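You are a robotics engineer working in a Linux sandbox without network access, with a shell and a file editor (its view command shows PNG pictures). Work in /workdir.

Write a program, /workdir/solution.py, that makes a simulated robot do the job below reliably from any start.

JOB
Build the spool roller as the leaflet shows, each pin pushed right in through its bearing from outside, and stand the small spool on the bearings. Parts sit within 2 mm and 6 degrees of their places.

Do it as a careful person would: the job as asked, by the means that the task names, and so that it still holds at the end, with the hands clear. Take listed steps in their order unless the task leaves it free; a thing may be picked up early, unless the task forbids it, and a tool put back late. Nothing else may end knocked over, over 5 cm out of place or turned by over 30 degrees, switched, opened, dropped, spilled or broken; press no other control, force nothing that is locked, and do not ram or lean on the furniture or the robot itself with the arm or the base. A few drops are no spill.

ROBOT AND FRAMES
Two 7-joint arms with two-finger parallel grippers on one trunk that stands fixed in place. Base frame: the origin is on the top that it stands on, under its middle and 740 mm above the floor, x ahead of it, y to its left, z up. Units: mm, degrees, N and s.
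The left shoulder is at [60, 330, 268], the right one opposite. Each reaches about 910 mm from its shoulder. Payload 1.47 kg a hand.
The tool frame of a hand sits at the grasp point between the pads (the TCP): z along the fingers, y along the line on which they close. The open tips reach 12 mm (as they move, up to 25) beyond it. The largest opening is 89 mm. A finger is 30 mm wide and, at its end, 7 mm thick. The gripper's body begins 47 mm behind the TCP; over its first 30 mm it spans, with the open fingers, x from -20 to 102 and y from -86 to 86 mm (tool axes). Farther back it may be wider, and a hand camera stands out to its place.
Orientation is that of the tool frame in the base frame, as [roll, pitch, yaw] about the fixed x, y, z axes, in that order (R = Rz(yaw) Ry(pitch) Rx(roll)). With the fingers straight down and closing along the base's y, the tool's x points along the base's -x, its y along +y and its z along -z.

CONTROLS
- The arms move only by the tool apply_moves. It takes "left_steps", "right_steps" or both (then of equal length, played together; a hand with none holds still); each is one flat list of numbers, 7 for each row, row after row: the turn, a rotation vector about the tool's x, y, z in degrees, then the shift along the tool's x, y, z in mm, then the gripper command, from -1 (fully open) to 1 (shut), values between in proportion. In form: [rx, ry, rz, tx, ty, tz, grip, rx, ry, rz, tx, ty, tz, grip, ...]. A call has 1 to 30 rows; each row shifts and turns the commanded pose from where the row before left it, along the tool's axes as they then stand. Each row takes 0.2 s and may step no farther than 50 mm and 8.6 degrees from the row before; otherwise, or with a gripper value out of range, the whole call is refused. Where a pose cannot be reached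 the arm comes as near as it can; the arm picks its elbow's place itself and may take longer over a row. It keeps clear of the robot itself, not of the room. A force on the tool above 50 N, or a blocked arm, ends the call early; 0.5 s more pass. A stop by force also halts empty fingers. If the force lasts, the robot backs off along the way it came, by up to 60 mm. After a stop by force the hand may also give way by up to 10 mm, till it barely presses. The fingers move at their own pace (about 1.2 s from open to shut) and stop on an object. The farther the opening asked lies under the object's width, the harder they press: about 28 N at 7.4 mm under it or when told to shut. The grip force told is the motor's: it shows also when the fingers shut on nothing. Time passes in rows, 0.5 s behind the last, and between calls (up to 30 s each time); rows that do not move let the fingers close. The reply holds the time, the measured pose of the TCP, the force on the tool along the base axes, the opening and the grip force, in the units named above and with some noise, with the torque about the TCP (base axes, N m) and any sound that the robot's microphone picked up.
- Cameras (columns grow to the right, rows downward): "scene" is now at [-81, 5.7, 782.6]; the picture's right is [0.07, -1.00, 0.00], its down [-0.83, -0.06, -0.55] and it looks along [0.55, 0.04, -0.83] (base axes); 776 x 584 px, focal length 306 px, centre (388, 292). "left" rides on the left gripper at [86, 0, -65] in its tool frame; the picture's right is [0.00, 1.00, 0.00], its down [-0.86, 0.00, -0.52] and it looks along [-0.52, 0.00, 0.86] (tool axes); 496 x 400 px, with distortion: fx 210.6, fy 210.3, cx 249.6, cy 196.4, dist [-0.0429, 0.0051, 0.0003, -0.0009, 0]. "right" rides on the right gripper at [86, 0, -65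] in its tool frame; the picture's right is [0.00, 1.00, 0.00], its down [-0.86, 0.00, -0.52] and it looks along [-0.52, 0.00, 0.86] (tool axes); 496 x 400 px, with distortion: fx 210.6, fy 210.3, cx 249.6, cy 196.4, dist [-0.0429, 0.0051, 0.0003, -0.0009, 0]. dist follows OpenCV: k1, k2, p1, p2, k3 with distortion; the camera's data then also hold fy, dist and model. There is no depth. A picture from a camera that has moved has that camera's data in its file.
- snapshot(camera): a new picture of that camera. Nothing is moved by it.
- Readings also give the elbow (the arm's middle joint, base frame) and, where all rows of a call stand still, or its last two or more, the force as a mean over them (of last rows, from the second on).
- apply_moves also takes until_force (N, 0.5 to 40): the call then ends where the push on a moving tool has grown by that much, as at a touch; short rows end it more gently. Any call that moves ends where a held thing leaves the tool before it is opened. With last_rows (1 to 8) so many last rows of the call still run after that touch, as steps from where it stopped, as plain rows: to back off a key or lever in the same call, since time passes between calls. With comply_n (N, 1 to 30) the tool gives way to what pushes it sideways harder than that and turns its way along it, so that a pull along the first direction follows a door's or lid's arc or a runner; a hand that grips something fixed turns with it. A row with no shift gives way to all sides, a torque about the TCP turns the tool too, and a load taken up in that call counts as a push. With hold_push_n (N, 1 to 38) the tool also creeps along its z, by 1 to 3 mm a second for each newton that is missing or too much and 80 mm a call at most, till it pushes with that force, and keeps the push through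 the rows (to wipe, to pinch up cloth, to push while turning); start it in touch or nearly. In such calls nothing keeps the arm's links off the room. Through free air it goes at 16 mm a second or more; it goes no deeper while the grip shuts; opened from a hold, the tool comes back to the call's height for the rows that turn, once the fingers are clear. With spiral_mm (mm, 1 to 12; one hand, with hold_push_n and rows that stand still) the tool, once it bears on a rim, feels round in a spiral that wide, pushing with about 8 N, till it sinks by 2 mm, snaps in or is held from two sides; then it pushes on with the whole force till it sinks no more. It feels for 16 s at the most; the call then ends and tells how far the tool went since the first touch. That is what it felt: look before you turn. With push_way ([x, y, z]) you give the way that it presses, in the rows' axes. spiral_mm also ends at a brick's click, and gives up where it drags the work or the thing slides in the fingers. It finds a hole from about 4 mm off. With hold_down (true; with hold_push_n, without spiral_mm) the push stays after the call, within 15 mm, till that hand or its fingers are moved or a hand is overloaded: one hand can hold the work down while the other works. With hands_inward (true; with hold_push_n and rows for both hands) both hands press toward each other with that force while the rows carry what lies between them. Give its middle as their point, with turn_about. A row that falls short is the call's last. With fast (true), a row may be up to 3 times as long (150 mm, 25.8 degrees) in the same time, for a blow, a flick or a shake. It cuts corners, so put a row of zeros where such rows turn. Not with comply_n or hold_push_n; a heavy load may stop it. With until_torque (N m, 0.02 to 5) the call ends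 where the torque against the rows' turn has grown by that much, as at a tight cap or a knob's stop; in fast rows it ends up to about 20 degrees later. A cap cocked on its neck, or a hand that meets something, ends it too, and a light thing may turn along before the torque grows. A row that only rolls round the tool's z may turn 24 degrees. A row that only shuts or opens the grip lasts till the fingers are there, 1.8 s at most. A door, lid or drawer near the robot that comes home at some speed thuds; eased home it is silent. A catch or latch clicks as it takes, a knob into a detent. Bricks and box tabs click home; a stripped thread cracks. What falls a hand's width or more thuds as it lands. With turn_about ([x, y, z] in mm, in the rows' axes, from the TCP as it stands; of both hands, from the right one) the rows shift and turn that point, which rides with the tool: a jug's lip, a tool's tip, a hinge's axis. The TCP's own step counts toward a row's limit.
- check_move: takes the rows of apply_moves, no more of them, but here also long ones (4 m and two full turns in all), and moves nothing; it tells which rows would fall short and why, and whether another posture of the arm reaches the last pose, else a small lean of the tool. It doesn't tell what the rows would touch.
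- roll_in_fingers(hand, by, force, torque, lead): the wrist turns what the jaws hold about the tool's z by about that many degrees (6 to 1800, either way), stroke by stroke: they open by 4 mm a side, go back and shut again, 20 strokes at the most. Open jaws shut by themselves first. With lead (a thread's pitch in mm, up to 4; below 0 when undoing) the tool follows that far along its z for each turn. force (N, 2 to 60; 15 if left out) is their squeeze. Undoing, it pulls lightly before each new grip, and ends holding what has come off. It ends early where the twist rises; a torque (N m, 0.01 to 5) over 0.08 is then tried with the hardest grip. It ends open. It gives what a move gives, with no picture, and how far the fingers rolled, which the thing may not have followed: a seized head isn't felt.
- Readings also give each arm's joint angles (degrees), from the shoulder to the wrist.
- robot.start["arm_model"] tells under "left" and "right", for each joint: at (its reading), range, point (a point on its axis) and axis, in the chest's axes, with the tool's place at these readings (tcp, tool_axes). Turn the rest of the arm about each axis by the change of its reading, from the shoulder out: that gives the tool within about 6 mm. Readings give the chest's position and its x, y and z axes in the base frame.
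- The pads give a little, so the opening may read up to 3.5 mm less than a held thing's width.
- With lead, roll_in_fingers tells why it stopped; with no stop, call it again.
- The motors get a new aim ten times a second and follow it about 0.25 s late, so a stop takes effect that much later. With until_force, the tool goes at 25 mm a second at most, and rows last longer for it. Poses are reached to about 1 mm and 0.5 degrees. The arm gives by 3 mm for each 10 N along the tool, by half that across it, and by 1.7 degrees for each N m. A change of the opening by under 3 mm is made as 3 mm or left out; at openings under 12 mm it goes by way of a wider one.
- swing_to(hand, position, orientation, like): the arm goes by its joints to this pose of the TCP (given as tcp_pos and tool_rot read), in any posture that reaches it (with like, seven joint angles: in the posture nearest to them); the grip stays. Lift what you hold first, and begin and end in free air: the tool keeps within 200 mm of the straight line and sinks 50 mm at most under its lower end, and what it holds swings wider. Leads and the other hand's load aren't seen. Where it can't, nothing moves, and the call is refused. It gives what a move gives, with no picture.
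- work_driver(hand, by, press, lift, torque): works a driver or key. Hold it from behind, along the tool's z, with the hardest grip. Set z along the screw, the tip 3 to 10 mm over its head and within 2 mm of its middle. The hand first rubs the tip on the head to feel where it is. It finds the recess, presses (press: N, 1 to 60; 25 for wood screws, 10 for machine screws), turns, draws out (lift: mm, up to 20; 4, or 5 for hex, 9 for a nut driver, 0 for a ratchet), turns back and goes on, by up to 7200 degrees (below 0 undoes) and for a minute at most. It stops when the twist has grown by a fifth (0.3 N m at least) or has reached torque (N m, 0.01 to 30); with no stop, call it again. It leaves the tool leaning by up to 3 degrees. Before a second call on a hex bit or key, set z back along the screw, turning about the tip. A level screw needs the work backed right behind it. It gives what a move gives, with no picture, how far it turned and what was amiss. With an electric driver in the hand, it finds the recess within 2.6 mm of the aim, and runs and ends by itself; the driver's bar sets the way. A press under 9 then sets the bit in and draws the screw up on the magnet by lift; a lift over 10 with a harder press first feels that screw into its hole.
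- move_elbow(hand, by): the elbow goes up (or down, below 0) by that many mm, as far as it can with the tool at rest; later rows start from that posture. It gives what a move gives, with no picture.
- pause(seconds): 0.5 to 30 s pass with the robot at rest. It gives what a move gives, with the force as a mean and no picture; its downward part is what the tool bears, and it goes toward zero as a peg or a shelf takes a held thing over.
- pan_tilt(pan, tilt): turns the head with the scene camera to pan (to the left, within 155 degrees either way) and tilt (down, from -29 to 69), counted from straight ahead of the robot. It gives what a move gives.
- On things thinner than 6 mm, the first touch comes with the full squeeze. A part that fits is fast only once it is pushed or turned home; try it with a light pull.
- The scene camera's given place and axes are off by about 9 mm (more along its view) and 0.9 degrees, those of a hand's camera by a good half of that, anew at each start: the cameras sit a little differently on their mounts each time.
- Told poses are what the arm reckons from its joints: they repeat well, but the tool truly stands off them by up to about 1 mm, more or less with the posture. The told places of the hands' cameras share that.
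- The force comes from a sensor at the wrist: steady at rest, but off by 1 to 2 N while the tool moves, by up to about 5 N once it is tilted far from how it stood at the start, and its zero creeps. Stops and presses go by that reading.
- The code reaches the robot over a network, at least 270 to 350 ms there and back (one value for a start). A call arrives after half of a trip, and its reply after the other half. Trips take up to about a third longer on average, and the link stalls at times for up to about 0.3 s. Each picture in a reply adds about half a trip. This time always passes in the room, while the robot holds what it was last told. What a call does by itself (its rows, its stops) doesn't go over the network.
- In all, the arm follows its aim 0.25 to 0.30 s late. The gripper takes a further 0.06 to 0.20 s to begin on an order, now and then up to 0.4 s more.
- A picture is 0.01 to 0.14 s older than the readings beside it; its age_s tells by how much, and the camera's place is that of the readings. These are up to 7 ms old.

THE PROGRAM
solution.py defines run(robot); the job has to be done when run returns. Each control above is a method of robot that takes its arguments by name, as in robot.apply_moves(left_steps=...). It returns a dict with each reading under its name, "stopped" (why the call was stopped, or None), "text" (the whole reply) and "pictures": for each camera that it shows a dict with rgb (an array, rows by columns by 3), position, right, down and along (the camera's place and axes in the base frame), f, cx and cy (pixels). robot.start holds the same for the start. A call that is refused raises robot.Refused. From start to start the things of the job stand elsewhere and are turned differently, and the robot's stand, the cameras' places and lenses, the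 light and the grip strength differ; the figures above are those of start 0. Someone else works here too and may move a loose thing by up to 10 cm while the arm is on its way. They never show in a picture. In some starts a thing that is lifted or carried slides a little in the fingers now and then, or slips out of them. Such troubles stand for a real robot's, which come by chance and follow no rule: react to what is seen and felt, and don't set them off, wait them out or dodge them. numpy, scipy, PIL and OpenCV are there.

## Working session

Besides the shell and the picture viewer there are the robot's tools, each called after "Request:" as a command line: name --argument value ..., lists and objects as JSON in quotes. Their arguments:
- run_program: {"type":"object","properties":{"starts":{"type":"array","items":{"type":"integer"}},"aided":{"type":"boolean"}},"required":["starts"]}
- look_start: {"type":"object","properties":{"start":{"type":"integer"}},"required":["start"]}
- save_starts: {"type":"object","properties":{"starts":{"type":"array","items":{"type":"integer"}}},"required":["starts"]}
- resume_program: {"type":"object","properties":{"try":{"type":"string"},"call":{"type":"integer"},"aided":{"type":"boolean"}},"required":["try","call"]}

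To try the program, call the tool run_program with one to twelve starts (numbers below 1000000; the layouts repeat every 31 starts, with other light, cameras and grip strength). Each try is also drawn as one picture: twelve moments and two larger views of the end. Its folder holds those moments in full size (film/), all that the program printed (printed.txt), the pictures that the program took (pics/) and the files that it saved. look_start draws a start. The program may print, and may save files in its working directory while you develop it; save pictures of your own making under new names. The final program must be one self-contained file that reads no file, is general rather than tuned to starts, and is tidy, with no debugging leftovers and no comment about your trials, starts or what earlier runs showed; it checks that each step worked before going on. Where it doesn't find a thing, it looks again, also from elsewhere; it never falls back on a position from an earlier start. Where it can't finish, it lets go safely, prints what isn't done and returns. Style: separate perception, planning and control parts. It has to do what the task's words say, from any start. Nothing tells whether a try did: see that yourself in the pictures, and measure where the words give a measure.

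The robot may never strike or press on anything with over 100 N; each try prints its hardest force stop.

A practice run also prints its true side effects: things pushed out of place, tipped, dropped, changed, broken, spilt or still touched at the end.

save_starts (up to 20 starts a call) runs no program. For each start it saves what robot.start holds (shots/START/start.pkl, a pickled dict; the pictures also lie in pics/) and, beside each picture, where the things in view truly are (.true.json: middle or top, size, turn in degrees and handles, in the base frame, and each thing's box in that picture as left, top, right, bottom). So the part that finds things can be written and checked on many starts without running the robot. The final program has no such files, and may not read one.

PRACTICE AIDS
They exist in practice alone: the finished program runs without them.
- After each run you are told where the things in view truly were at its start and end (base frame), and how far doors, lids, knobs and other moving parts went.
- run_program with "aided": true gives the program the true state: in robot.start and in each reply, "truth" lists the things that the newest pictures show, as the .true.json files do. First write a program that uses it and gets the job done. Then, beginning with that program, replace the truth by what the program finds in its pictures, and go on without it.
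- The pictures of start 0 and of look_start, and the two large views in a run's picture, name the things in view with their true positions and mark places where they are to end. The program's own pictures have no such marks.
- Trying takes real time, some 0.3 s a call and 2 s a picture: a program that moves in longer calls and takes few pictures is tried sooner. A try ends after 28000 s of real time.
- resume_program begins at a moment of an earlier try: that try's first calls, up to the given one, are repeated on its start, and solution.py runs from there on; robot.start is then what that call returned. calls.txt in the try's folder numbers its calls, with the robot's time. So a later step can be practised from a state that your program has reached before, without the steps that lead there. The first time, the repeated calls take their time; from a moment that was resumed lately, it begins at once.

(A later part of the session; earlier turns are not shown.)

```bash
cd /workdir && cat src/d_find.py
```

```text
# ======================================================================================
# Perception: finding the things
# ======================================================================================

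def nudged(pose, way, radius):
    """A pose shifted along the table, and turned on the spot by so many mm at this radius."""
    x, y, along_rim = way
    return upright(pose[0, 3] + x, pose[1, 3] + y, np.degrees(along_rim / radius)) @ shift(*-pose[:2, 3]) @ pose


class Overlay:
    """Rates how well a shape's silhouette covers one mask and is surrounded by another."""

    def __init__(self, picture, shape, inside, outside):
        self.picture, self.shape = picture, shape
        self.weights = inside.astype(np.float32) - (outside & ~inside)

    def sums(self, pose):
        """Weight and area of the silhouette, and of a band around it."""
        body = self.picture.silhouette(self.shape, pose).view(np.uint8)
        left, top, width, height = cv2.boundingRect(body)
        band = max(2, round(np.sqrt(width * height) / 18))
        window = np.s_[max(top - band, 0):top + height + band, max(left - band, 0):left + width + band]
        body, weights = body[window], self.weights[window]
        around = cv2.dilate(body, np.ones((2 * band + 1,) * 2, np.uint8)) - body
        known = abs(weights)
        return [float((values * area).sum()) for area in (body, around) for values in (weights, known)]

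    def score(self, pose):
        body, _, around, _ = self.sums(pose)
        return body - 1.5 * around

    def match(self, pose):
        """1 where the silhouette is filled and stands out all round, 0 where it doesn't stand out."""
        body, body_area, around, around_area = self.sums(pose)
        return (body / (body_area + 10) - around / (around_area + 10)) / 2

    def merit(self, pose):
        """The match, lessened by as much as the shape sticks out of the picture."""
        corners = self.picture.project(moved(pose, np.vstack(self.shape.corners)))
        return self.match(pose) * self.picture.holds(corners, 0).mean()

    def slide(self, pose, step, radius):
        """Slides and turns the shape on the table, in ever finer steps, to where it scores best."""
        best, finest = self.score(pose), step / 12
        for _ in range(60):
            tried = [nudged(pose, way * step, radius) for way in np.vstack([np.eye(3), -np.eye(3)])]
            scores = [self.score(other) for other in tried]
            if max(scores) > best:
                best, pose = max(scores), tried[int(np.argmax(scores))]
            elif step > finest:
                step /= 2
            else:
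                break
        return pose

    def search(self, seeds, step, radius, keep):
        """The best pose that grows out of the likeliest seeds, and then out of those around it; and its merit."""
        if not seeds:
            return None, 0.0
        for stride, count in (step, keep), (step / 3, 4):
            seeds = sorted(seeds, key=self.merit, reverse=True)[:count]
            best = max((self.slide(seed, stride, radius) for seed in seeds), key=self.merit)
            seeds = [nudged(best, way, radius) for way in itertools.product(np.linspace(-step, step, 5), repeat=3)]
        return best, self.merit(best)


def spots(picture, mask, z, pitch):
    """Places on a grid over the table, at height z, that show inside a mask."""
    xs, ys = np.meshgrid(np.arange(0, 900, pitch), np.arange(-700, 700, pitch))
    points = np.c_[xs.ravel(), ys.ravel(), np.full(xs.size, z)]
    pixels = picture.project(points).round().astype(int)
    shown = picture.holds(pixels, 0) & (moved(inv(picture.pose), points)[:, 2] > 20)
    return points[shown][mask[pixels[shown, 1], pixels[shown, 0]], :2]


def table_top(picture):
    """The part of a picture that the table's wood spans."""
    wood = cv2.morphologyEx(picture.colours['wood'].view(np.uint8), cv2.MORPH_OPEN, np.ones((15, 15), np.uint8))
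    if not wood.any():
        return wood.view(bool)
    return cv2.fillConvexPoly(wood, cv2.convexHull(cv2.findNonZero(wood)), 1).view(bool)


class Kind:
    """How a large thing on the table is told: its shape and size, its colours, and those around it."""

    def __init__(self, shape, radius, own, around, marker=None, levels=(0.0,), period=180, least_match=0.65):
        self.shape, self.radius, self.levels, self.period = shape, radius, levels, period
        self.own, self.around, self.marker, self.least_match = own, around, marker or own, least_match

    def overlay(self, picture, free):
        return Overlay(picture, self.shape, picture.mask(self.own) & free, picture.mask(self.around) & free)

    def search(self, picture, free):
        """Looks all over the free part of a picture; gives a rough pose and how well it matches."""
        overlay, marks = self.overlay(picture, free), picture.mask(self.marker) & free & table_top(picture)
        z = self.levels[0]
        seeds = [upright(x, y, yaw, z) for x, y in spots(picture, marks, 1.5 * z + 5, self.radius / 5)
                 for yaw in range(0, self.period, 20)]
        return overlay.search(seeds, self.radius / 6, self.radius, 12)

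    def measure(self, picture, rough, screens=()):
        """The exact pose near a rough one, or None where the picture doesn't bear it out."""
        overlay, seeds = self.overlay(picture, picture.free_of(screens)), []
        for z in self.levels:
            level = upright(*rough[:2, 3], heading(rough), z)
            slid = overlay.slide(level, self.radius / 8, self.radius)
            seeds += [(level, 5), (slid, 5), (slid, 2)] + [(slid @ shift(x, y), 4) for x, y in circle(0, 0, 3.5, 6)]
        fits = [fit_pose(picture, self.shape, seed, (5, 5, 1, 0.3, 0.3, 3), (reach, min(reach, 3), 2, 2, 1.5),
                         picture.screens() + list(screens), self.radius / 50) for seed, reach in seeds]
        pose, support = max(fits, key=lambda fit: fit[1] + overlay.match(fit[0]))
        LOG(self, support, overlay.match(pose), pose)
        return pose if support > 0.55 and overlay.match(pose) > 0.5 else None

    def locate(self, picture, near, screens=()):
        """The exact pose, looked for near the last one and then all over the picture; or None."""
        pose = None if near is None else self.measure(picture, near, screens)
        if pose is None:
            rough, match = self.search(picture, picture.free_of(screens))
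            pose = self.measure(picture, rough, screens) if match > 0.35 else None
        return None if pose is None else self.turned_like(pose, near)

    def turned_like(self, pose, former):
        """Of the two poses in which a symmetrical thing looks the same, the one nearer to its former pose."""
        turned_round = former is not None and abs(wrap(heading(pose) - heading(former))) > self.period / 2
        return pose @ turn('z', 180) if turned_round else pose


BASE_KIND = Kind(BASE, 75, 'teal', 'wood cream grey')
TRAY_KIND = Kind(TRAY, 150, 'grey orange black', 'wood cream', marker='grey')
SPOOL_KIND = Kind(SPOOL, 60, 'purple black', 'wood cream grey', marker='purple',
                  levels=(SPOOL_REST_Z, SPOOL_RADIUS, SPOOL_SEATED_Z), least_match=0.55)
LEAFLET_KIND = Kind(LEAFLET, 220, 'grey cream black teal purple', 'wood', period=360, least_match=0.6)


def spool_overlay(picture, free):
    """For a spool in any attitude; a flange that faces upward shines grey."""
    return Overlay(picture, SPOOL, picture.mask('purple black dusky') & free,
                   picture.mask('wood cream grey teal') & free)


def search_fallen_spool(picture, free):
    """Looks all over a picture for the spool lying on a flange; gives a rough pose and how well it matches."""
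    overlay, marks = spool_overlay(picture, free), picture.mask('black dusky') & free & table_top(picture)
    flat = spool_stance(0)
    return overlay.search([shift(x, y) @ flat for x, y in spots(picture, marks, SPOOL_WIDTH, 12)], 10, 60, 12)


def measure_fallen_spool(pictures, rough):
    """The spool's pose near a rough place, however it lies, leans or stands, from two sides; or None."""
    overlays, fits = [spool_overlay(picture, picture.free_of()) for picture in pictures], []
    seeds = [overlays[0].slide(upright(*rough[:2, 3], yaw) @ spool_stance(tilt), 20, SPOOL_RADIUS)
             for tilt in (5, 20, 40, 90) for yaw in range(0, 360, 60)]
    for seed in sorted(seeds, key=lambda seed: -sum(overlay.match(seed) for overlay in overlays))[:8]:
        sightings = [Sighting(picture, SPOOL, lambda v, start=inv(picture.pose) @ seed: start @ twist(v),
                              picture.screens(), 1.5) for picture in pictures]
        pose = seed @ twist(fit_edges(sightings, (8, 8, 8, 8, 0, 8), (15, 12, 8, 5, 3, 2, 1.5)))
        fits.append((pose, np.mean([sighting.support for sighting in sightings])))
    pose, support = max(fits, key=lambda fit: fit[1])
    LOG('fallen', support, pose[:3, 3], pose[:3, 1], np.array([fit[1] for fit in fits]))
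    return pose if support > 0.6 else None


def camera_mount(pictures):
    """Where a hand's camera truly sits, told by two views of the open fingers that agree; or None."""
    fits = []
    for picture in pictures:
        fingers = Sighting(picture, finger_shape(picture.opening), lambda v: inv(twist(v) @ CAMERA_MOUNT),
                           outline_only=True)
        values = fit_edges([fingers], (6, 6, 6, 0.6, 0.6, 0.6), (20, 16, 12, 8, 5, 3, 2, 1.5))
        LOG('mount', fingers.support, values)
        if fingers.support > 0.68:
            fits.append(values)
    agreed = [(a + b) / 2 for a, b in itertools.combinations(fits, 2) if abs(a - b).max() < 0.5]
    return twist(np.mean(agreed, 0)) @ CAMERA_MOUNT if agreed else None


def table_outline(picture):
    """The table's outline in the base frame, from the wood that shows near the robot."""
    wood = cv2.morphologyEx(picture.colours['wood'].view(np.uint8), cv2.MORPH_OPEN, np.ones((9, 9), np.uint8))
    places = picture.on_level(np.argwhere(wood)[::5, ::-1], 0)[:, :2] if wood.any() else np.zeros((0, 2))
    places = places[norm(places, axis=1) < 1000]
    return cv2.convexHull(places.astype(np.float32))[:, 0] if len(places) > 100 else None


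def pins_side_down(picture, tray):
    """The tray's pose, turned so that the pins lie on its -y side."""
    orange = np.argwhere(picture.colours['orange'] & picture.silhouette(TRAY, tray))[:, ::-1]
    side = moved(inv(tray), picture.on_level(orange, PIN_REST_Z))[:, 1].mean() if len(orange) else 0
    return tray @ turn('z', 180) if side > 0 else tray


# ======================================================================================
# Perception: the bearings and the pins
# ======================================================================================

def bearing_likeness(picture, centres, axes):
    """How much a black seal between two steel rings shows on the near face of each supposed bearing."""
    sight = unit(picture.pose[:3, 3] - centres)
    facing, across = (sight * axes).sum(1, keepdims=True), unit(np.cross(axes, sight))
    faces = centres + axes * np.sign(facing) * BEARING_WIDTH / 2
    spokes = np.array(circle(0, 0, 1, 12)) @ np.stack([across, np.cross(axes, across)], 1)
    inner, seal, outer = (picture.sample(picture.brightness, picture.project(faces[:, None] + radius * spokes))
                          for radius in (5.0, 7.8, 10.6))
    contrast = np.clip(inner - seal, -0.3, 0.6) + np.clip(outer - seal, -0.3, 0.6)
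    return contrast.mean(1) / 1.2 * np.minimum(2.5 * abs(facing[:, 0]), 1)


def pin_likeness(picture, centres, axes):
    """How well orange fills the outline of each supposed pin, and ends there."""
    sight = unit(picture.pose[:3, 3] - centres)
    facing, across = abs((sight * axes).sum(1))[:, None, None], unit(np.cross(axes, sight))[:, None]
    onward = np.cross(sight[:, None], across)
    stations = np.array([(along, side * radius) for side in (-1, 1) for along, radius in
                         ((-12, 7.7), (-7, 7.7), (-2, 7.7), (8, 3.8), (14, 3.8), (20, 3.8))])[:, :, None]
    ends = np.array(2 * [(-HEAD_LENGTH, -7.7), (SHAFT_LENGTH, 1)])[:, :, None]

    def orange(gap):
        flanks = stations[:, 0] * axes[:, None] + (stations[:, 1] + gap * np.sign(stations[:, 1])) * across
        tips = ends[:, 0] * axes[:, None] + (ends[:, 1] * facing + gap * np.sign(ends[:, 1])) * onward
        points = centres[:, None] + np.concatenate([flanks, tips], 1)
        return picture.sample(picture.orangeness, picture.project(points)).mean(1)

    return orange(-1.7) - orange(1.7)


def seal_marks(picture):
    """Narrow dark lines."""
    return cv2.morphologyEx(picture.brightness, cv2.MORPH_BLACKHAT, np.ones((7, 7))) * ~picture.mask('teal orange')


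class SmallPart:
    """How a pin or a bearing is told in any attitude.

    Its state is x, y, z and the azimuth and elevation of its axis; axis turns the x axis onto that one."""

    def __init__(self, name, shape, axis, marks, likeness, least_fit):
        self.name, self.shape, self.axis = name, shape, axis
        self.marks, self.likeness, self.least_fit = marks, likeness, least_fit

    def pose(self, state):
        x, y, z, azimuth, elevation = state
        return upright(x, y, azimuth, z) @ turn('y', -elevation) @ self.axis

    def rate(self, pictures, states, shunned):
        azimuth, elevation = np.radians(states[:, 3:].T)
        axes = np.c_[np.cos(elevation) * np.cos(azimuth), np.cos(elevation) * np.sin(azimuth), np.sin(elevation)]
        scores = np.mean([self.likeness(picture, states[:, :3], axes) for picture in pictures], 0)
        for pose in shunned:
            scores[norm(states[:, :3] - pose[:3, 3], axis=1) < 7] = 0
        return scores

    def search(self, pictures, middle, spread, count, shunned=()):
        """The likeliest state around a given one, away from some poses; and how like the part it looks."""
        random, spread = np.random.default_rng(0), np.array(spread, float)
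        states = middle + spread * random.uniform(-1, 1, (count, 5))
        for scale in 1, 0.7, 0.5, 0.3, 0.2, 0.1:
            scores = self.rate(pictures, states, shunned)
            best = states[np.argsort(-scores)[:round(2 + 50 * scale)]]
            steps = scale * np.minimum(spread, (2.5, 2.5, 3, 20, 20)) * random.normal(size=(15, len(best), 5))
            states = np.vstack([best, *np.clip(best + steps, middle - 1.3 * spread, middle + 1.3 * spread)])
        x, y, z, azimuth, elevation = best[0]
        if abs(elevation) > 90:
            azimuth, elevation = azimuth + 180, wrap(180 - elevation)
        return np.array([x, y, z, azimuth, elevation]), float(scores.max())

    def refine(self, pictures, state, spread, screens=()):
        """The state nearby that lays the part's edges on those of the pictures, and the share that fits."""
        sightings = [Sighting(picture, self.shape, lambda v, view=inv(picture.pose): view @ self.pose(state + v),
                              picture.screens() + list(screens), 0.7) for picture in pictures]
        return state + fit_edges(sightings, spread, (3, 2, 1.5)), np.mean([s.support for s in sightings])

    def suspects(self, picture, free, shunned):
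        """Where a wide picture may show such a part, as (likeness, place) pairs."""
        for pose in shunned:
            free = free & ~cv2.dilate(picture.silhouette(self.shape, pose).view(np.uint8), np.ones((7, 7))).view(bool)
        marks = cv2.GaussianBlur(self.marks(picture) * free, (0, 0), 4)
        peaks = np.argwhere((marks == cv2.dilate(marks, np.ones((15, 15)))) & (marks > 0.12))[:, ::-1]
        places = picture.on_level(peaks, 13) if len(peaks) else np.zeros((0, 3))
        return [(self.search([picture], np.r_[place, 0, 0], (10, 10, 8, 180, 90), 3000, shunned)[1], place)
                for place in places if norm(place - picture.pose[:3, 3]) < 330]

    def measure(self, pictures, place, bench):
        """The state of the stray part near a place, from pictures taken round it; or None."""
        fits = []
        for elevation in -70, -35, 0, 35, 70:
            rough, likeness = self.search(pictures, np.r_[place[:2], 21, 0, elevation], (14, 14, 15, 180, 20), 8000,
                                          bench.placed(self))
            fits.append((*self.refine(pictures, rough, (1.5, 1.5, 1.5, 4, 4), [(BASE, bench.base)]), likeness))
        state, support, likeness = max(fits, key=lambda fit: fit[1] + fit[2])
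        LOG('stray', likeness, support, state)
        if likeness + support < self.least_fit:
            return None
        state[4] = next((level for level, within in ((0, 4), (90, 10), (-90, 10)) if abs(state[4] - level) < within),
                        state[4])
        floor, *_, top = bench.floor_at(state[:3])
        if abs(state[4]) == 90:
            state[3] = heading(floor)
        gap = self.shape.lowest(self.pose(state)) - top
        state[2] -= gap if gap < 1.5 else 0
        return state


BEARINGS = SmallPart('bearing', BEARING, turn('z', -90), seal_marks, bearing_likeness, 0.95)
PINS = SmallPart('pin', PIN, np.eye(4), lambda picture: picture.orangeness, pin_likeness, 1.25)


def pocketed_bearing(picture, pose):
    """The pose of a pocket's bearing where its black seal shows; or None."""
    light, face = picture.smooth.mean(2), np.sign((inv(pose) @ picture.pose)[1, 3]) * BEARING_WIDTH / 2
    seal = ring(arc(0, 0, 7.8, 15, 165, 11), 1, face)
    shifts = np.array(list(itertools.product(range(-3, 4), range(-5, 6), [0])))
    dark = picture.sample(light, picture.project(moved(pose, seal + shifts[:, None]))).mean(1).min()
    floor = ring(circle(0, 0, 27, 16), 2, TRAY_FLOOR - BEARING_REST_Z)
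    share = dark / np.median(picture.sample(light, picture.project(moved(pose, floor[None]))))
    LOG('pocket', share)
    return pose if share < 0.44 else None


def measure_pocketed_bearing(picture, rough):
    """A bearing's exact pose across its pocket, seen along the row; or None."""
    fits = [fit_pose(picture, POCKETED_BEARING, rough @ shift(y=y), (1, 2, 0, 0, 0, 1), (3, 2, 1.5), spacing=0.7)
            for y in np.arange(-4.5, 5, 1.5)]
    pose, support = max(fits, key=lambda fit: fit[1])
    LOG('bearing', support, inv(rough) @ pose)
    return rough @ shift(y=(inv(rough) @ pose)[1, 3]) if support > 0.5 else None


def racked_pin(picture, rough):
    """The pose of the pin that lies on its rest; or None."""
    state, likeness = PINS.search([picture], np.r_[rough[:3, 3], heading(rough), 0], (5, 5, 0, 6, 0), 500)
    state, support = PINS.refine([picture], state, (2, 2, 0, 3, 0))
    LOG('racked pin', likeness, support, inv(rough) @ PINS.pose(state))
    return PINS.pose(state) if likeness > 0.6 and support > 0.5 else None


def measure_held_pin(picture, held):
    """The pin's pose in the tool frame, anew where its two ends show that it has slid."""
    pose = picture.tool @ held
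    head, tip = picture.project(moved(pose, [(-HEAD_LENGTH, 0, 0), (SHAFT_LENGTH, 0, 0)]))
    way, steps = unit(tip - head), np.arange(-30, norm(tip - head) + 20, 0.25)
    lines = head + steps[:, None] * way + np.array([-1.5, 0, 1.5])[:, None, None] * way[::-1] * (1, -1)
    profile = picture.sample(picture.smooth, lines).mean(0)
    orange = np.log((profile[:, 0] + 8) / (profile[:, 1] + 8)) > 0.36
    slope = norm(np.roll(profile, 2, 0) - np.roll(profile, -2, 0), axis=1)
    middle, ends = np.searchsorted(steps, norm(tip - head) / 2), []
    for side in (-1, 1):
        run = int(np.argmin(orange[middle::side]))
        near_end = np.clip(middle + side * np.arange(run - 24, run + 8), 0, len(steps) - 1)
        ends.append(steps[near_end[slope[near_end].argmax()]])
    slides = np.array([shift(z=z) for z in np.arange(-10, 10, 0.25)])[:, None] @ [
        turn('y', pitch) for pitch in np.arange(-25, 25, 0.5)]
    slides = slides.reshape(-1, 4, 4)
    tried = pose @ slides
    spans = (picture.project(np.vstack(PIN.corners) @ tried[:, :3, :3].swapaxes(1, 2) + tried[:, None, :3, 3])
             - head) @ way
    misfit = norm(np.c_[spans.min(1), spans.max(1)] - ends, axis=1)
    slide = slides[misfit.argmin()]
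    LOG('held pin', misfit.min(), slide, moved(slide, (SHAFT_LENGTH, 0, 0))[2])
    slid = abs(moved(slide, (SHAFT_LENGTH, 0, 0))[2]) > 2.2 or norm(rotation_vector(slide)) > 4
    return held @ slide if slid and orange[middle] and misfit.min() < 2 else held


def measure_spool(picture, guess, held):
    """The pose of the spool near a guess, in the fingers or free of them; or None."""
    spread = (3, 0.5, 3, 1, 0, 1) if held else (3, 3, 3, 3, 0, 3)
    fits = [fit_pose(picture, SPOOL, shift(z=-slide) @ guess, spread, (8, 5, 3, 2, 1.5), picture.screens()[:1], 1.5)
            for slide in (range(0, 45, 7) if held else [0])]
    pose, support = max(fits, key=lambda fit: fit[1])
    LOG('spool fit', held, support, inv(guess) @ pose)
    return pose if support > 0.55 else None


def has_bearing(picture, base, fork):
    """Whether a steel rim shows in a fork's slot, with nothing lying across the cheeks."""
    def share(names, points):
        pixels = picture.project(moved(base @ bearing_seat(fork), points[None]))
        return picture.sample(picture.mask(names).astype(np.float32), pixels).mean()

    rim = np.vstack([ring(arc(0, 0, BEARING_RADIUS, 60, 120, 9), 1, y) for y in (-1.5, 0, 1.5)])
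    cheeks = [ring([(x, y) for x in range(-8, 9, 2)], 2, CHEEK_TOP - AXLE_Z) for y in (-8.5, 8.5)]
    LOG('teal in slot', fork, share('teal black', rim), min(share('teal', top) for top in cheeks))
    return share('teal black', rim) < 0.5 < min(share('teal', top) for top in cheeks)


def pin_standout(picture, base, fork):
    """How far a fork's pin has still to go, or None where there is no pin."""
    seat, orange = base @ pin_seat(fork), picture.colours['orange'].astype(np.float32)
    along = np.arange(0, 45, 0.25)
    lines = np.array([[(-x, y, z) for x in along] for y, z in arc(0, 0, HEAD_WIDTH / 2, 50, 130, 5)])
    shown = picture.sample(orange, picture.project(moved(seat, lines))).mean(0) > 0.5
    if shown.sum() < 4 * 8:
        return None
    fits = [fit_pose(picture, PIN, seat @ shift(-standout), (1, 0.3, 0.3, 8, 1, 1), (2, 1.5, 1.5),
                     picture.screens() + [(BASE, base)], 0.7)
            for standout in (along[shown].max() - HEAD_LENGTH, 0, 2, 4, 6)]
    fits = [(support, float(-(inv(seat) @ pose)[0, 3])) for pose, support in fits]
    support, standout = max((support * (shown[abs(along - standout - HEAD_LENGTH / 2) < 6].mean() > 0.6), standout)
                            for support, standout in fits)
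    LOG('standout', fork, along[shown].max() - HEAD_LENGTH, support, np.array([-standout, 0]))
    return standout if support > 0.48 else None


# ======================================================================================
# Perception: what is known of the bench
# ======================================================================================

class Bench:
    """What is known of the things on the table; a pose is None until the thing has been seen."""

    KINDS = {'leaflet': LEAFLET_KIND, 'base': BASE_KIND, 'spool': SPOOL_KIND, 'tray': TRAY_KIND}

    def __init__(self):
        self.leaflet = self.base = self.spool = self.spool_tray = self.tray = self.outline = None
        self.unsure = set(self.KINDS)    # the things that have to be looked for
        self.bearings = set()    # the forks that have their bearing
        self.pins = {}           # for each fork with a pin, how far that has still to go
        self.stock = {BEARINGS: {}, PINS: {}}    # the poses of the parts on the tray, by their place in the row
        self.misses = Counter()  # how often a part could not be taken from its place on the tray
        self.lost_at = None      # where a part last left the fingers
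        self.correction = None   # the shift that makes up for how far the scene camera is off

    def missing(self):
        return [name for name in self.KINDS if name in self.unsure]

    def survey(self, picture, names):
        """Looks for the named things in a picture of the whole table."""
        free = picture.free_of()
        for name, kind in self.KINDS.items():
            if name in names:
                pose, match = kind.search(picture, free)
                if name == 'spool' and self.spool is not None:
                    pose, match = max((pose, match), search_fallen_spool(picture, free), key=lambda found: found[1])
                LOG(name, match, pose)
                if match > kind.least_match:
                    pose = pins_side_down(picture, pose) if name == 'tray' else pose
                    pose = self.correction @ pose if self.correction is not None and picture.tool is None else pose
                    setattr(self, name, kind.turned_like(pose, getattr(self, name)))
                    self.unsure.discard(name)
            if name not in self.unsure:
                free &= ~picture.silhouette(kind.shape, getattr(self, name))
        if self.spool is not None and self.spool_tray is None:
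            self.spool_tray = shift(z=-self.spool[2, 3]) @ self.spool
        if self.outline is None:
            self.outline = table_outline(picture)

    def correct(self, error):
        """Takes out the shift by which the scene camera is off."""
        self.correction = shift(*error)
        for name in ('leaflet', 'spool', 'spool_tray', 'tray'):
            setattr(self, name, self.correction @ getattr(self, name))
        if self.outline is not None:
            self.outline = self.outline + np.float32(error)

    def see_base(self, picture):
        """Measures the base in a hand's picture; tells how far it is from where it was thought, or None."""
        base = BASE_KIND.locate(picture, self.base, [(LEAFLET, self.leaflet), (SPOOL, self.spool)])
        if base is None:
            self.unsure.add('base')
            return None
        surprise, self.base = apart(base, self.base) + abs(wrap(heading(base) - heading(self.base))), base
        return surprise

    def see_forks(self, pictures):
        """Reads the forks' state off pictures from above, with the base's +y side taken to the left."""
        if abs(heading(self.base)) > 90:
            self.base = self.base @ turn('z', 180)
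        views = list(itertools.product(pictures, FORKS))
        self.bearings = {fork for picture, fork in views if has_bearing(picture, self.base, fork)}
        standouts = [(fork, pin_standout(picture, self.base, fork)) for picture, fork in views]
        self.pins = {fork: standout for fork, standout in standouts if standout is not None}

    def see_stock(self, picture):
        """Reads off which parts are in their places on the tray; one that was missed twice counts as a stray."""
        for part, places, found in (BEARINGS, POCKETS, pocketed_bearing), (PINS, RESTS, racked_pin):
            poses = {k: found(picture, self.tray @ place) for k, place in enumerate(places) if self.misses[part, k] < 2}
            self.stock[part] = {k: pose for k, pose in poses.items() if pose is not None}

    def placed(self, part):
        """The poses of those bearings or pins that are in the roller or in their places on the tray."""
        seats = ([bearing_seat(fork) for fork in self.bearings] if part is BEARINGS else
                 [pin_seat(fork) @ shift(-standout) for fork, standout in self.pins.items()])
        return [self.base @ seat for seat in seats] + list(self.stock[part].values())

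    def suspects(self, part, picture):
        """The places on the table where a wide picture may show a stray part."""
        free = picture.free_of([(LEAFLET, self.leaflet), (SPOOL, self.spool)])
        return [(likeness, place) for likeness, place in part.suspects(picture, free, self.placed(part))
                if self.inside_table(place[None])[0] > 20]

    def floors(self):
        """The flat things that a small part may lie on, as pose, half length, half width and top."""
        flats = ((self.base, 75, 43, PLATE_TOP), (self.tray, 130, 100, TRAY_FLOOR),
                 (self.spool_tray, 100, 80, TRAY_FLOOR), (np.eye(4), 2000, 2000, 0.0))
        return [flat for flat in flats if flat[0] is not None]

    def floor_at(self, place):
        return next(flat for flat in self.floors() if (abs(moved(inv(flat[0]), place)[:2]) < flat[1:3]).all())

    def inside_table(self, places):
        """How far places lie inside the table's edge."""
        if self.outline is None:
            return np.full(len(places), 1000.0)
        return np.array([cv2.pointPolygonTest(self.outline, (float(x), float(y)), True) for x, y, _ in places])
```

```bash
cd /workdir && sed -n 470,560p runs/051_start2/log.txt | cut -c1-200
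```

```text
   [p61] route right [ 440. -380.  340.  180.    0.    0.] [ -7.52 -18.46   0.03 117.23   0.01  81.23  -7.51] [0 0] room 30.00
   [p61] go 30.00 0
   [p61] route left [ 498.52 -134.34   95.9   179.33   15.48    0.  ] [46.64 40.56 -0.   81.08  0.01 58.36 56.51] [ 0 40] room 30.00
   [p62] racked pin 0.98 0.91 [-0.16  0.51  0.    0.    0.    0.57]
   [p62] grasp [-0.13  0.53  0.    0.    0.   -0.06] 14.80 [0.3 0.8 0.1]
== fit_pin [(1, 1)] t 769.8 call 421
   [p62] go 30.00 0
   [p62] route left [ 542.1   127.75   95.66 -127.1  -127.44   -0.1 ] [ 22.75  19.58   0.05 114.77  -0.11  45.65 113.03] [40 40] room 30.00
   [p63] BASE_KIND 0.81 0.88 [502.47  44.9   -0.39   0.17  -0.13   0.19]
   [p63] go 29.96 0
   [p63] route right [ 542.64  -31.65   92.75 -115.31  114.88   22.46] [ 34.42  23.46  -8.48 113.08  37.89  39.52  87.89] [ 0 40] room 30.00
   [p64] BASE_KIND 0.80 0.83 [502.46  44.7    0.11  -0.01   0.01   0.05]
   [p64] held pin 0.15 [0.   0.   0.75 0.   2.5  0.  ] -0.30
   [p64] pin in 0 0 11.06 [10.49  0.58  0.19 -0.21  0.51 -0.25] [-0.1  1.1 -0.7]
   [p64] press 0.82 16.60 [40.5 63.4 26.1] [ 40.7 -47.6  25.2] [ 0.  1. -0.] [ 0. -0. -0.]
   [p64] press 1.23 11.34 [39.3 61.1 25.8] [ 41.1 -44.6  26.3] [0. 1. 0.] [ 1. -1. -0.]
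   [p64] press 5.43 10.67 [39.9 60.7 25.6] [ 40.6 -44.3  25.9] [0. 5. 1.] [ 0. -4.  1.]
   [p64] press 7.67 10.30 [40.3 60.5 25.3] [ 40.7 -44.2  25.9] [ 1.  7. -0.] [-1. -7.  1.]
   [p64] press 11.76 9.93 [41.1 60.5 25.3] [ 41.  -43.8  26. ] [-0. 12. -0.] [ -1. -11.   2.]
   [p64] press 13.93 7.00 [40.8 58.9 26. ] [ 41.8 -42.5  26. ] [ 0. 12.  0.] [ -1. -14.   3.]
   [p64] press 16.87 6.73 [40.9 58.8 25.9] [ 41.8 -42.4  26. ] [-0. 16.  1.] [  0. -17.   1.]
   [p64] press 20.08 6.63 [41.1 58.7 26. ] [ 41.8 -42.3  25.9] [-1. 20.  2.] [  0. -19.   2.]
   [p64] press 22.94 3.10 [40.7 55.5 26.2] [ 41.9 -42.   25.7] [-0. 20.  1.] [  0. -23.   2.]
   [p64] press 25.87 2.77 [40.5 55.3 26.2] [ 42.  -41.8  25.8] [-0. 24.  1.] [  1. -26.   2.]
   [p64] press 29.61 2.71 [40.5 55.3 26.1] [ 41.9 -41.8  25.8] [-3. 28.  3.] [  1. -30.   2.]
   [p64] press 32.67 2.37 [40.7 55.3 26.1] [ 41.8 -41.5  25.9] [-3. 32.  3.] [  2. -33.   1.]
   [p64] press 35.99 2.18 [40.9 55.2 25.8] [ 41.7 -41.4  25.8] [-3. 35.  3.] [  0. -36.   2.]
   stop 454 stopped in row 3 (right hand): the force on the tool passed its limit at 50 N (the readings are from after the stop); the commanded pose is now the measured one
== inspect [] t 828.8 call 456
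   [p64] go 24.61 0
   [p64] route left [540. 380. 340. 180.   0.   0.] [ 76.27  10.12 -88.8   97.45  10.21  82.45 -13.86] [0 0] room 30.00
   [p64] go 30.00 0
   [p64] route right [472.46  44.68 115.   180.     0.07   0.  ] [ 42.26  23.59  -0.   105.09   0.    51.32  42.19] [0 0] room 30.00
   [p65] BASE_KIND 0.75 0.93 [502.62  52.55   0.06   0.     0.    -0.78]
   [p65] teal in slot (-1, -1) 0.00 1.00
   [p65] teal in slot (-1, 1) 0.00 1.00
   [p65] teal in slot (1, -1) 0.00 1.00
   [p65] teal in slot (1, 1) 0.00 1.00
   [p65] standout (-1, -1) -0.25 0.93 [-0.11  0.  ]
   [p65] standout (-1, 1) 7.75 0.48 [-6.22  0.  ]
   [p65] standout (1, -1) -0.25 0.83 [-0.08  0.  ]
   [p65] standout (1, 1) 0.25 0.77 [-0.36  0.  ]
== press_again [(-1, 1)] t 836.7 call 460
   [p65] go 30.00 0
   [p65] route right [ 440. -380.  340.  180.    0.    0.] [ -7.52 -18.46   0.03 117.23   0.01  81.23  -7.51] [0 0] room 30.00
   [p65] go 25.53 0
   [p65] route left [463.72 133.19  96.04 120.13 118.5  -15.81] [ 33.97   5.66 -12.3  136.01  26.52  35.93  89.74] [ 0 40] room 30.00
   [p66] BASE_KIND 0.82 0.88 [503.08  51.93  -0.01  -0.05  -0.19  -0.86]
   [p66] go 29.97 0
   [p66] route right [ 461.79  -23.68   93.21 -114.29  115.95   21.96] [ 40.9   12.71  -7.87 129.17  39.88  31.57  91.02] [ 0 40] room 30.00
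   [p66] press 1.27 10.33 [-40.4  57.3  26.3] [-40.6 -47.1  25.7] [1. 1. 0.] [ 0. -0. -0.]
   [p66] press 1.45 4.33 [-40.   54.3  26.4] [-39.7 -44.1  26. ] [ 0.  1. -0.] [-0. -1. -0.]
   [p66] press 1.87 -1.97 [-40.   50.9  25.8] [-40.  -41.2  25.9] [ 0.  1. -0.] [-0. -2. -0.]
   [p66] press 6.41 -2.33 [-39.5  50.8  25.8] [-39.9 -41.   25.8] [-0.  6.  1.] [-2. -6.  1.]
   [p66] press 11.70 -2.55 [-38.2  50.7  25.7] [-39.8 -40.9  25.6] [ 1. 10.  2.] [ -3. -11.   3.]
   [p66] press 13.92 -3.89 [-38.9  50.1  26.6] [-38.5 -40.1  25.7] [ 1. 13.  2.] [ -2. -14.   2.]
   [p66] press 18.22 -4.22 [-38.8  49.9  26.5] [-38.6 -40.   25.7] [ 1. 17.  3.] [ -2. -18.   2.]
   [p66] press 22.69 -4.59 [-38.9  49.6  26.4] [-38.5 -40.   25.7] [ 0. 22.  4.] [ -2. -22.   3.]
   [p66] press 26.46 -4.79 [-38.9  49.4  26.3] [-38.5 -39.9  25.7] [ 1. 25.  5.] [ -3. -26.   4.]
   [p66] press 30.11 -5.21 [-38.6  49.   26.6] [-38.4 -39.9  25.7] [ 1. 29.  4.] [ -2. -30.   4.]
   [p66] press 35.09 -5.18 [-38.7  48.7  26.5] [-38.4 -40.2  25.7] [ 1. 34.  7.] [ -1. -34.   3.]
   [p66] press 37.70 -5.41 [-38.6  48.7  26.5] [-38.3 -40.   25.7] [ 3. 37.  5.] [ -2. -38.   3.]
   [p66] press 34.53 -15.15 [-37.8  43.9  28.5] [-39.5 -35.   25.9] [ 4. 34.  5.] [ -0. -35.   1.]
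Setback: the fingers are not on the pin.
== recover [] t 885.5 call 485
== inspect [] t 888.3 call 486
   [p66] go 24.61 0
   [p66] route left [540. 380. 340. 180.   0.   0.] [ 76.27  10.12 -88.8   97.45  10.21  82.45 -13.86] [0 0] room 30.00
   [p66] go 30.00 0
   [p66] route right [473.09  52.39 115.   179.99  -1.36  -0.  ] [ 42.79  24.59  -0.   103.57   0.    51.85  43.64] [0 0] room 29.91
   [p67] BASE_KIND 0.76 0.94 [497.62  65.71  -0.06   0.1    0.06   2.35]
   [p67] teal in slot (-1, -1) 0.01 1.00
   [p67] teal in slot (-1, 1) 0.00 1.00
   [p67] teal in slot (1, -1) 0.00 1.00
   [p67] teal in slot (1, 1) 0.00 1.00
   [p67] standout (-1, -1) 0.25 0.86 [-0.11  0.  ]
   [p67] standout (1, -1) 0.75 0.84 [-0.7  0. ]
   [p67] standout (1, 1) 0.75 0.84 [-1.17  0.  ]
   [p67] go 30.00 0
   [p67] route right [527.61  65.23 115.     1.41 179.99   0.  ] [  40.22   33.72   -0.03   89.12    0.02   57.16 -138.93] [0 0] room 30.00
   [p68] BASE_KIND 0.79 0.91 [499.06  65.68   0.28   0.1    0.14   2.39]
   [p68] teal in slot (-1, -1) 0.00 1.00
   [p68] teal in slot (-1, 1) 0.00 1.00
   [p68] teal in slot (1, -1) 0.00 1.00
   [p68] teal in slot (1, 1) 0.00 1.00
   [p68] teal in slot (-1, -1) 0.00 1.00
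   [p68] teal in slot (-1, 1) 0.00 1.00
   [p68] teal in slot (1, -1) 0.00 1.00
   [p68] teal in slot (1, 1) 0.00 1.00
   [p68] standout (-1, -1) -0.25 0.83 [0.37 0.  ]
   [p68] standout (1, -1) 0.25 0.47 [-0.14  0.  ]
```

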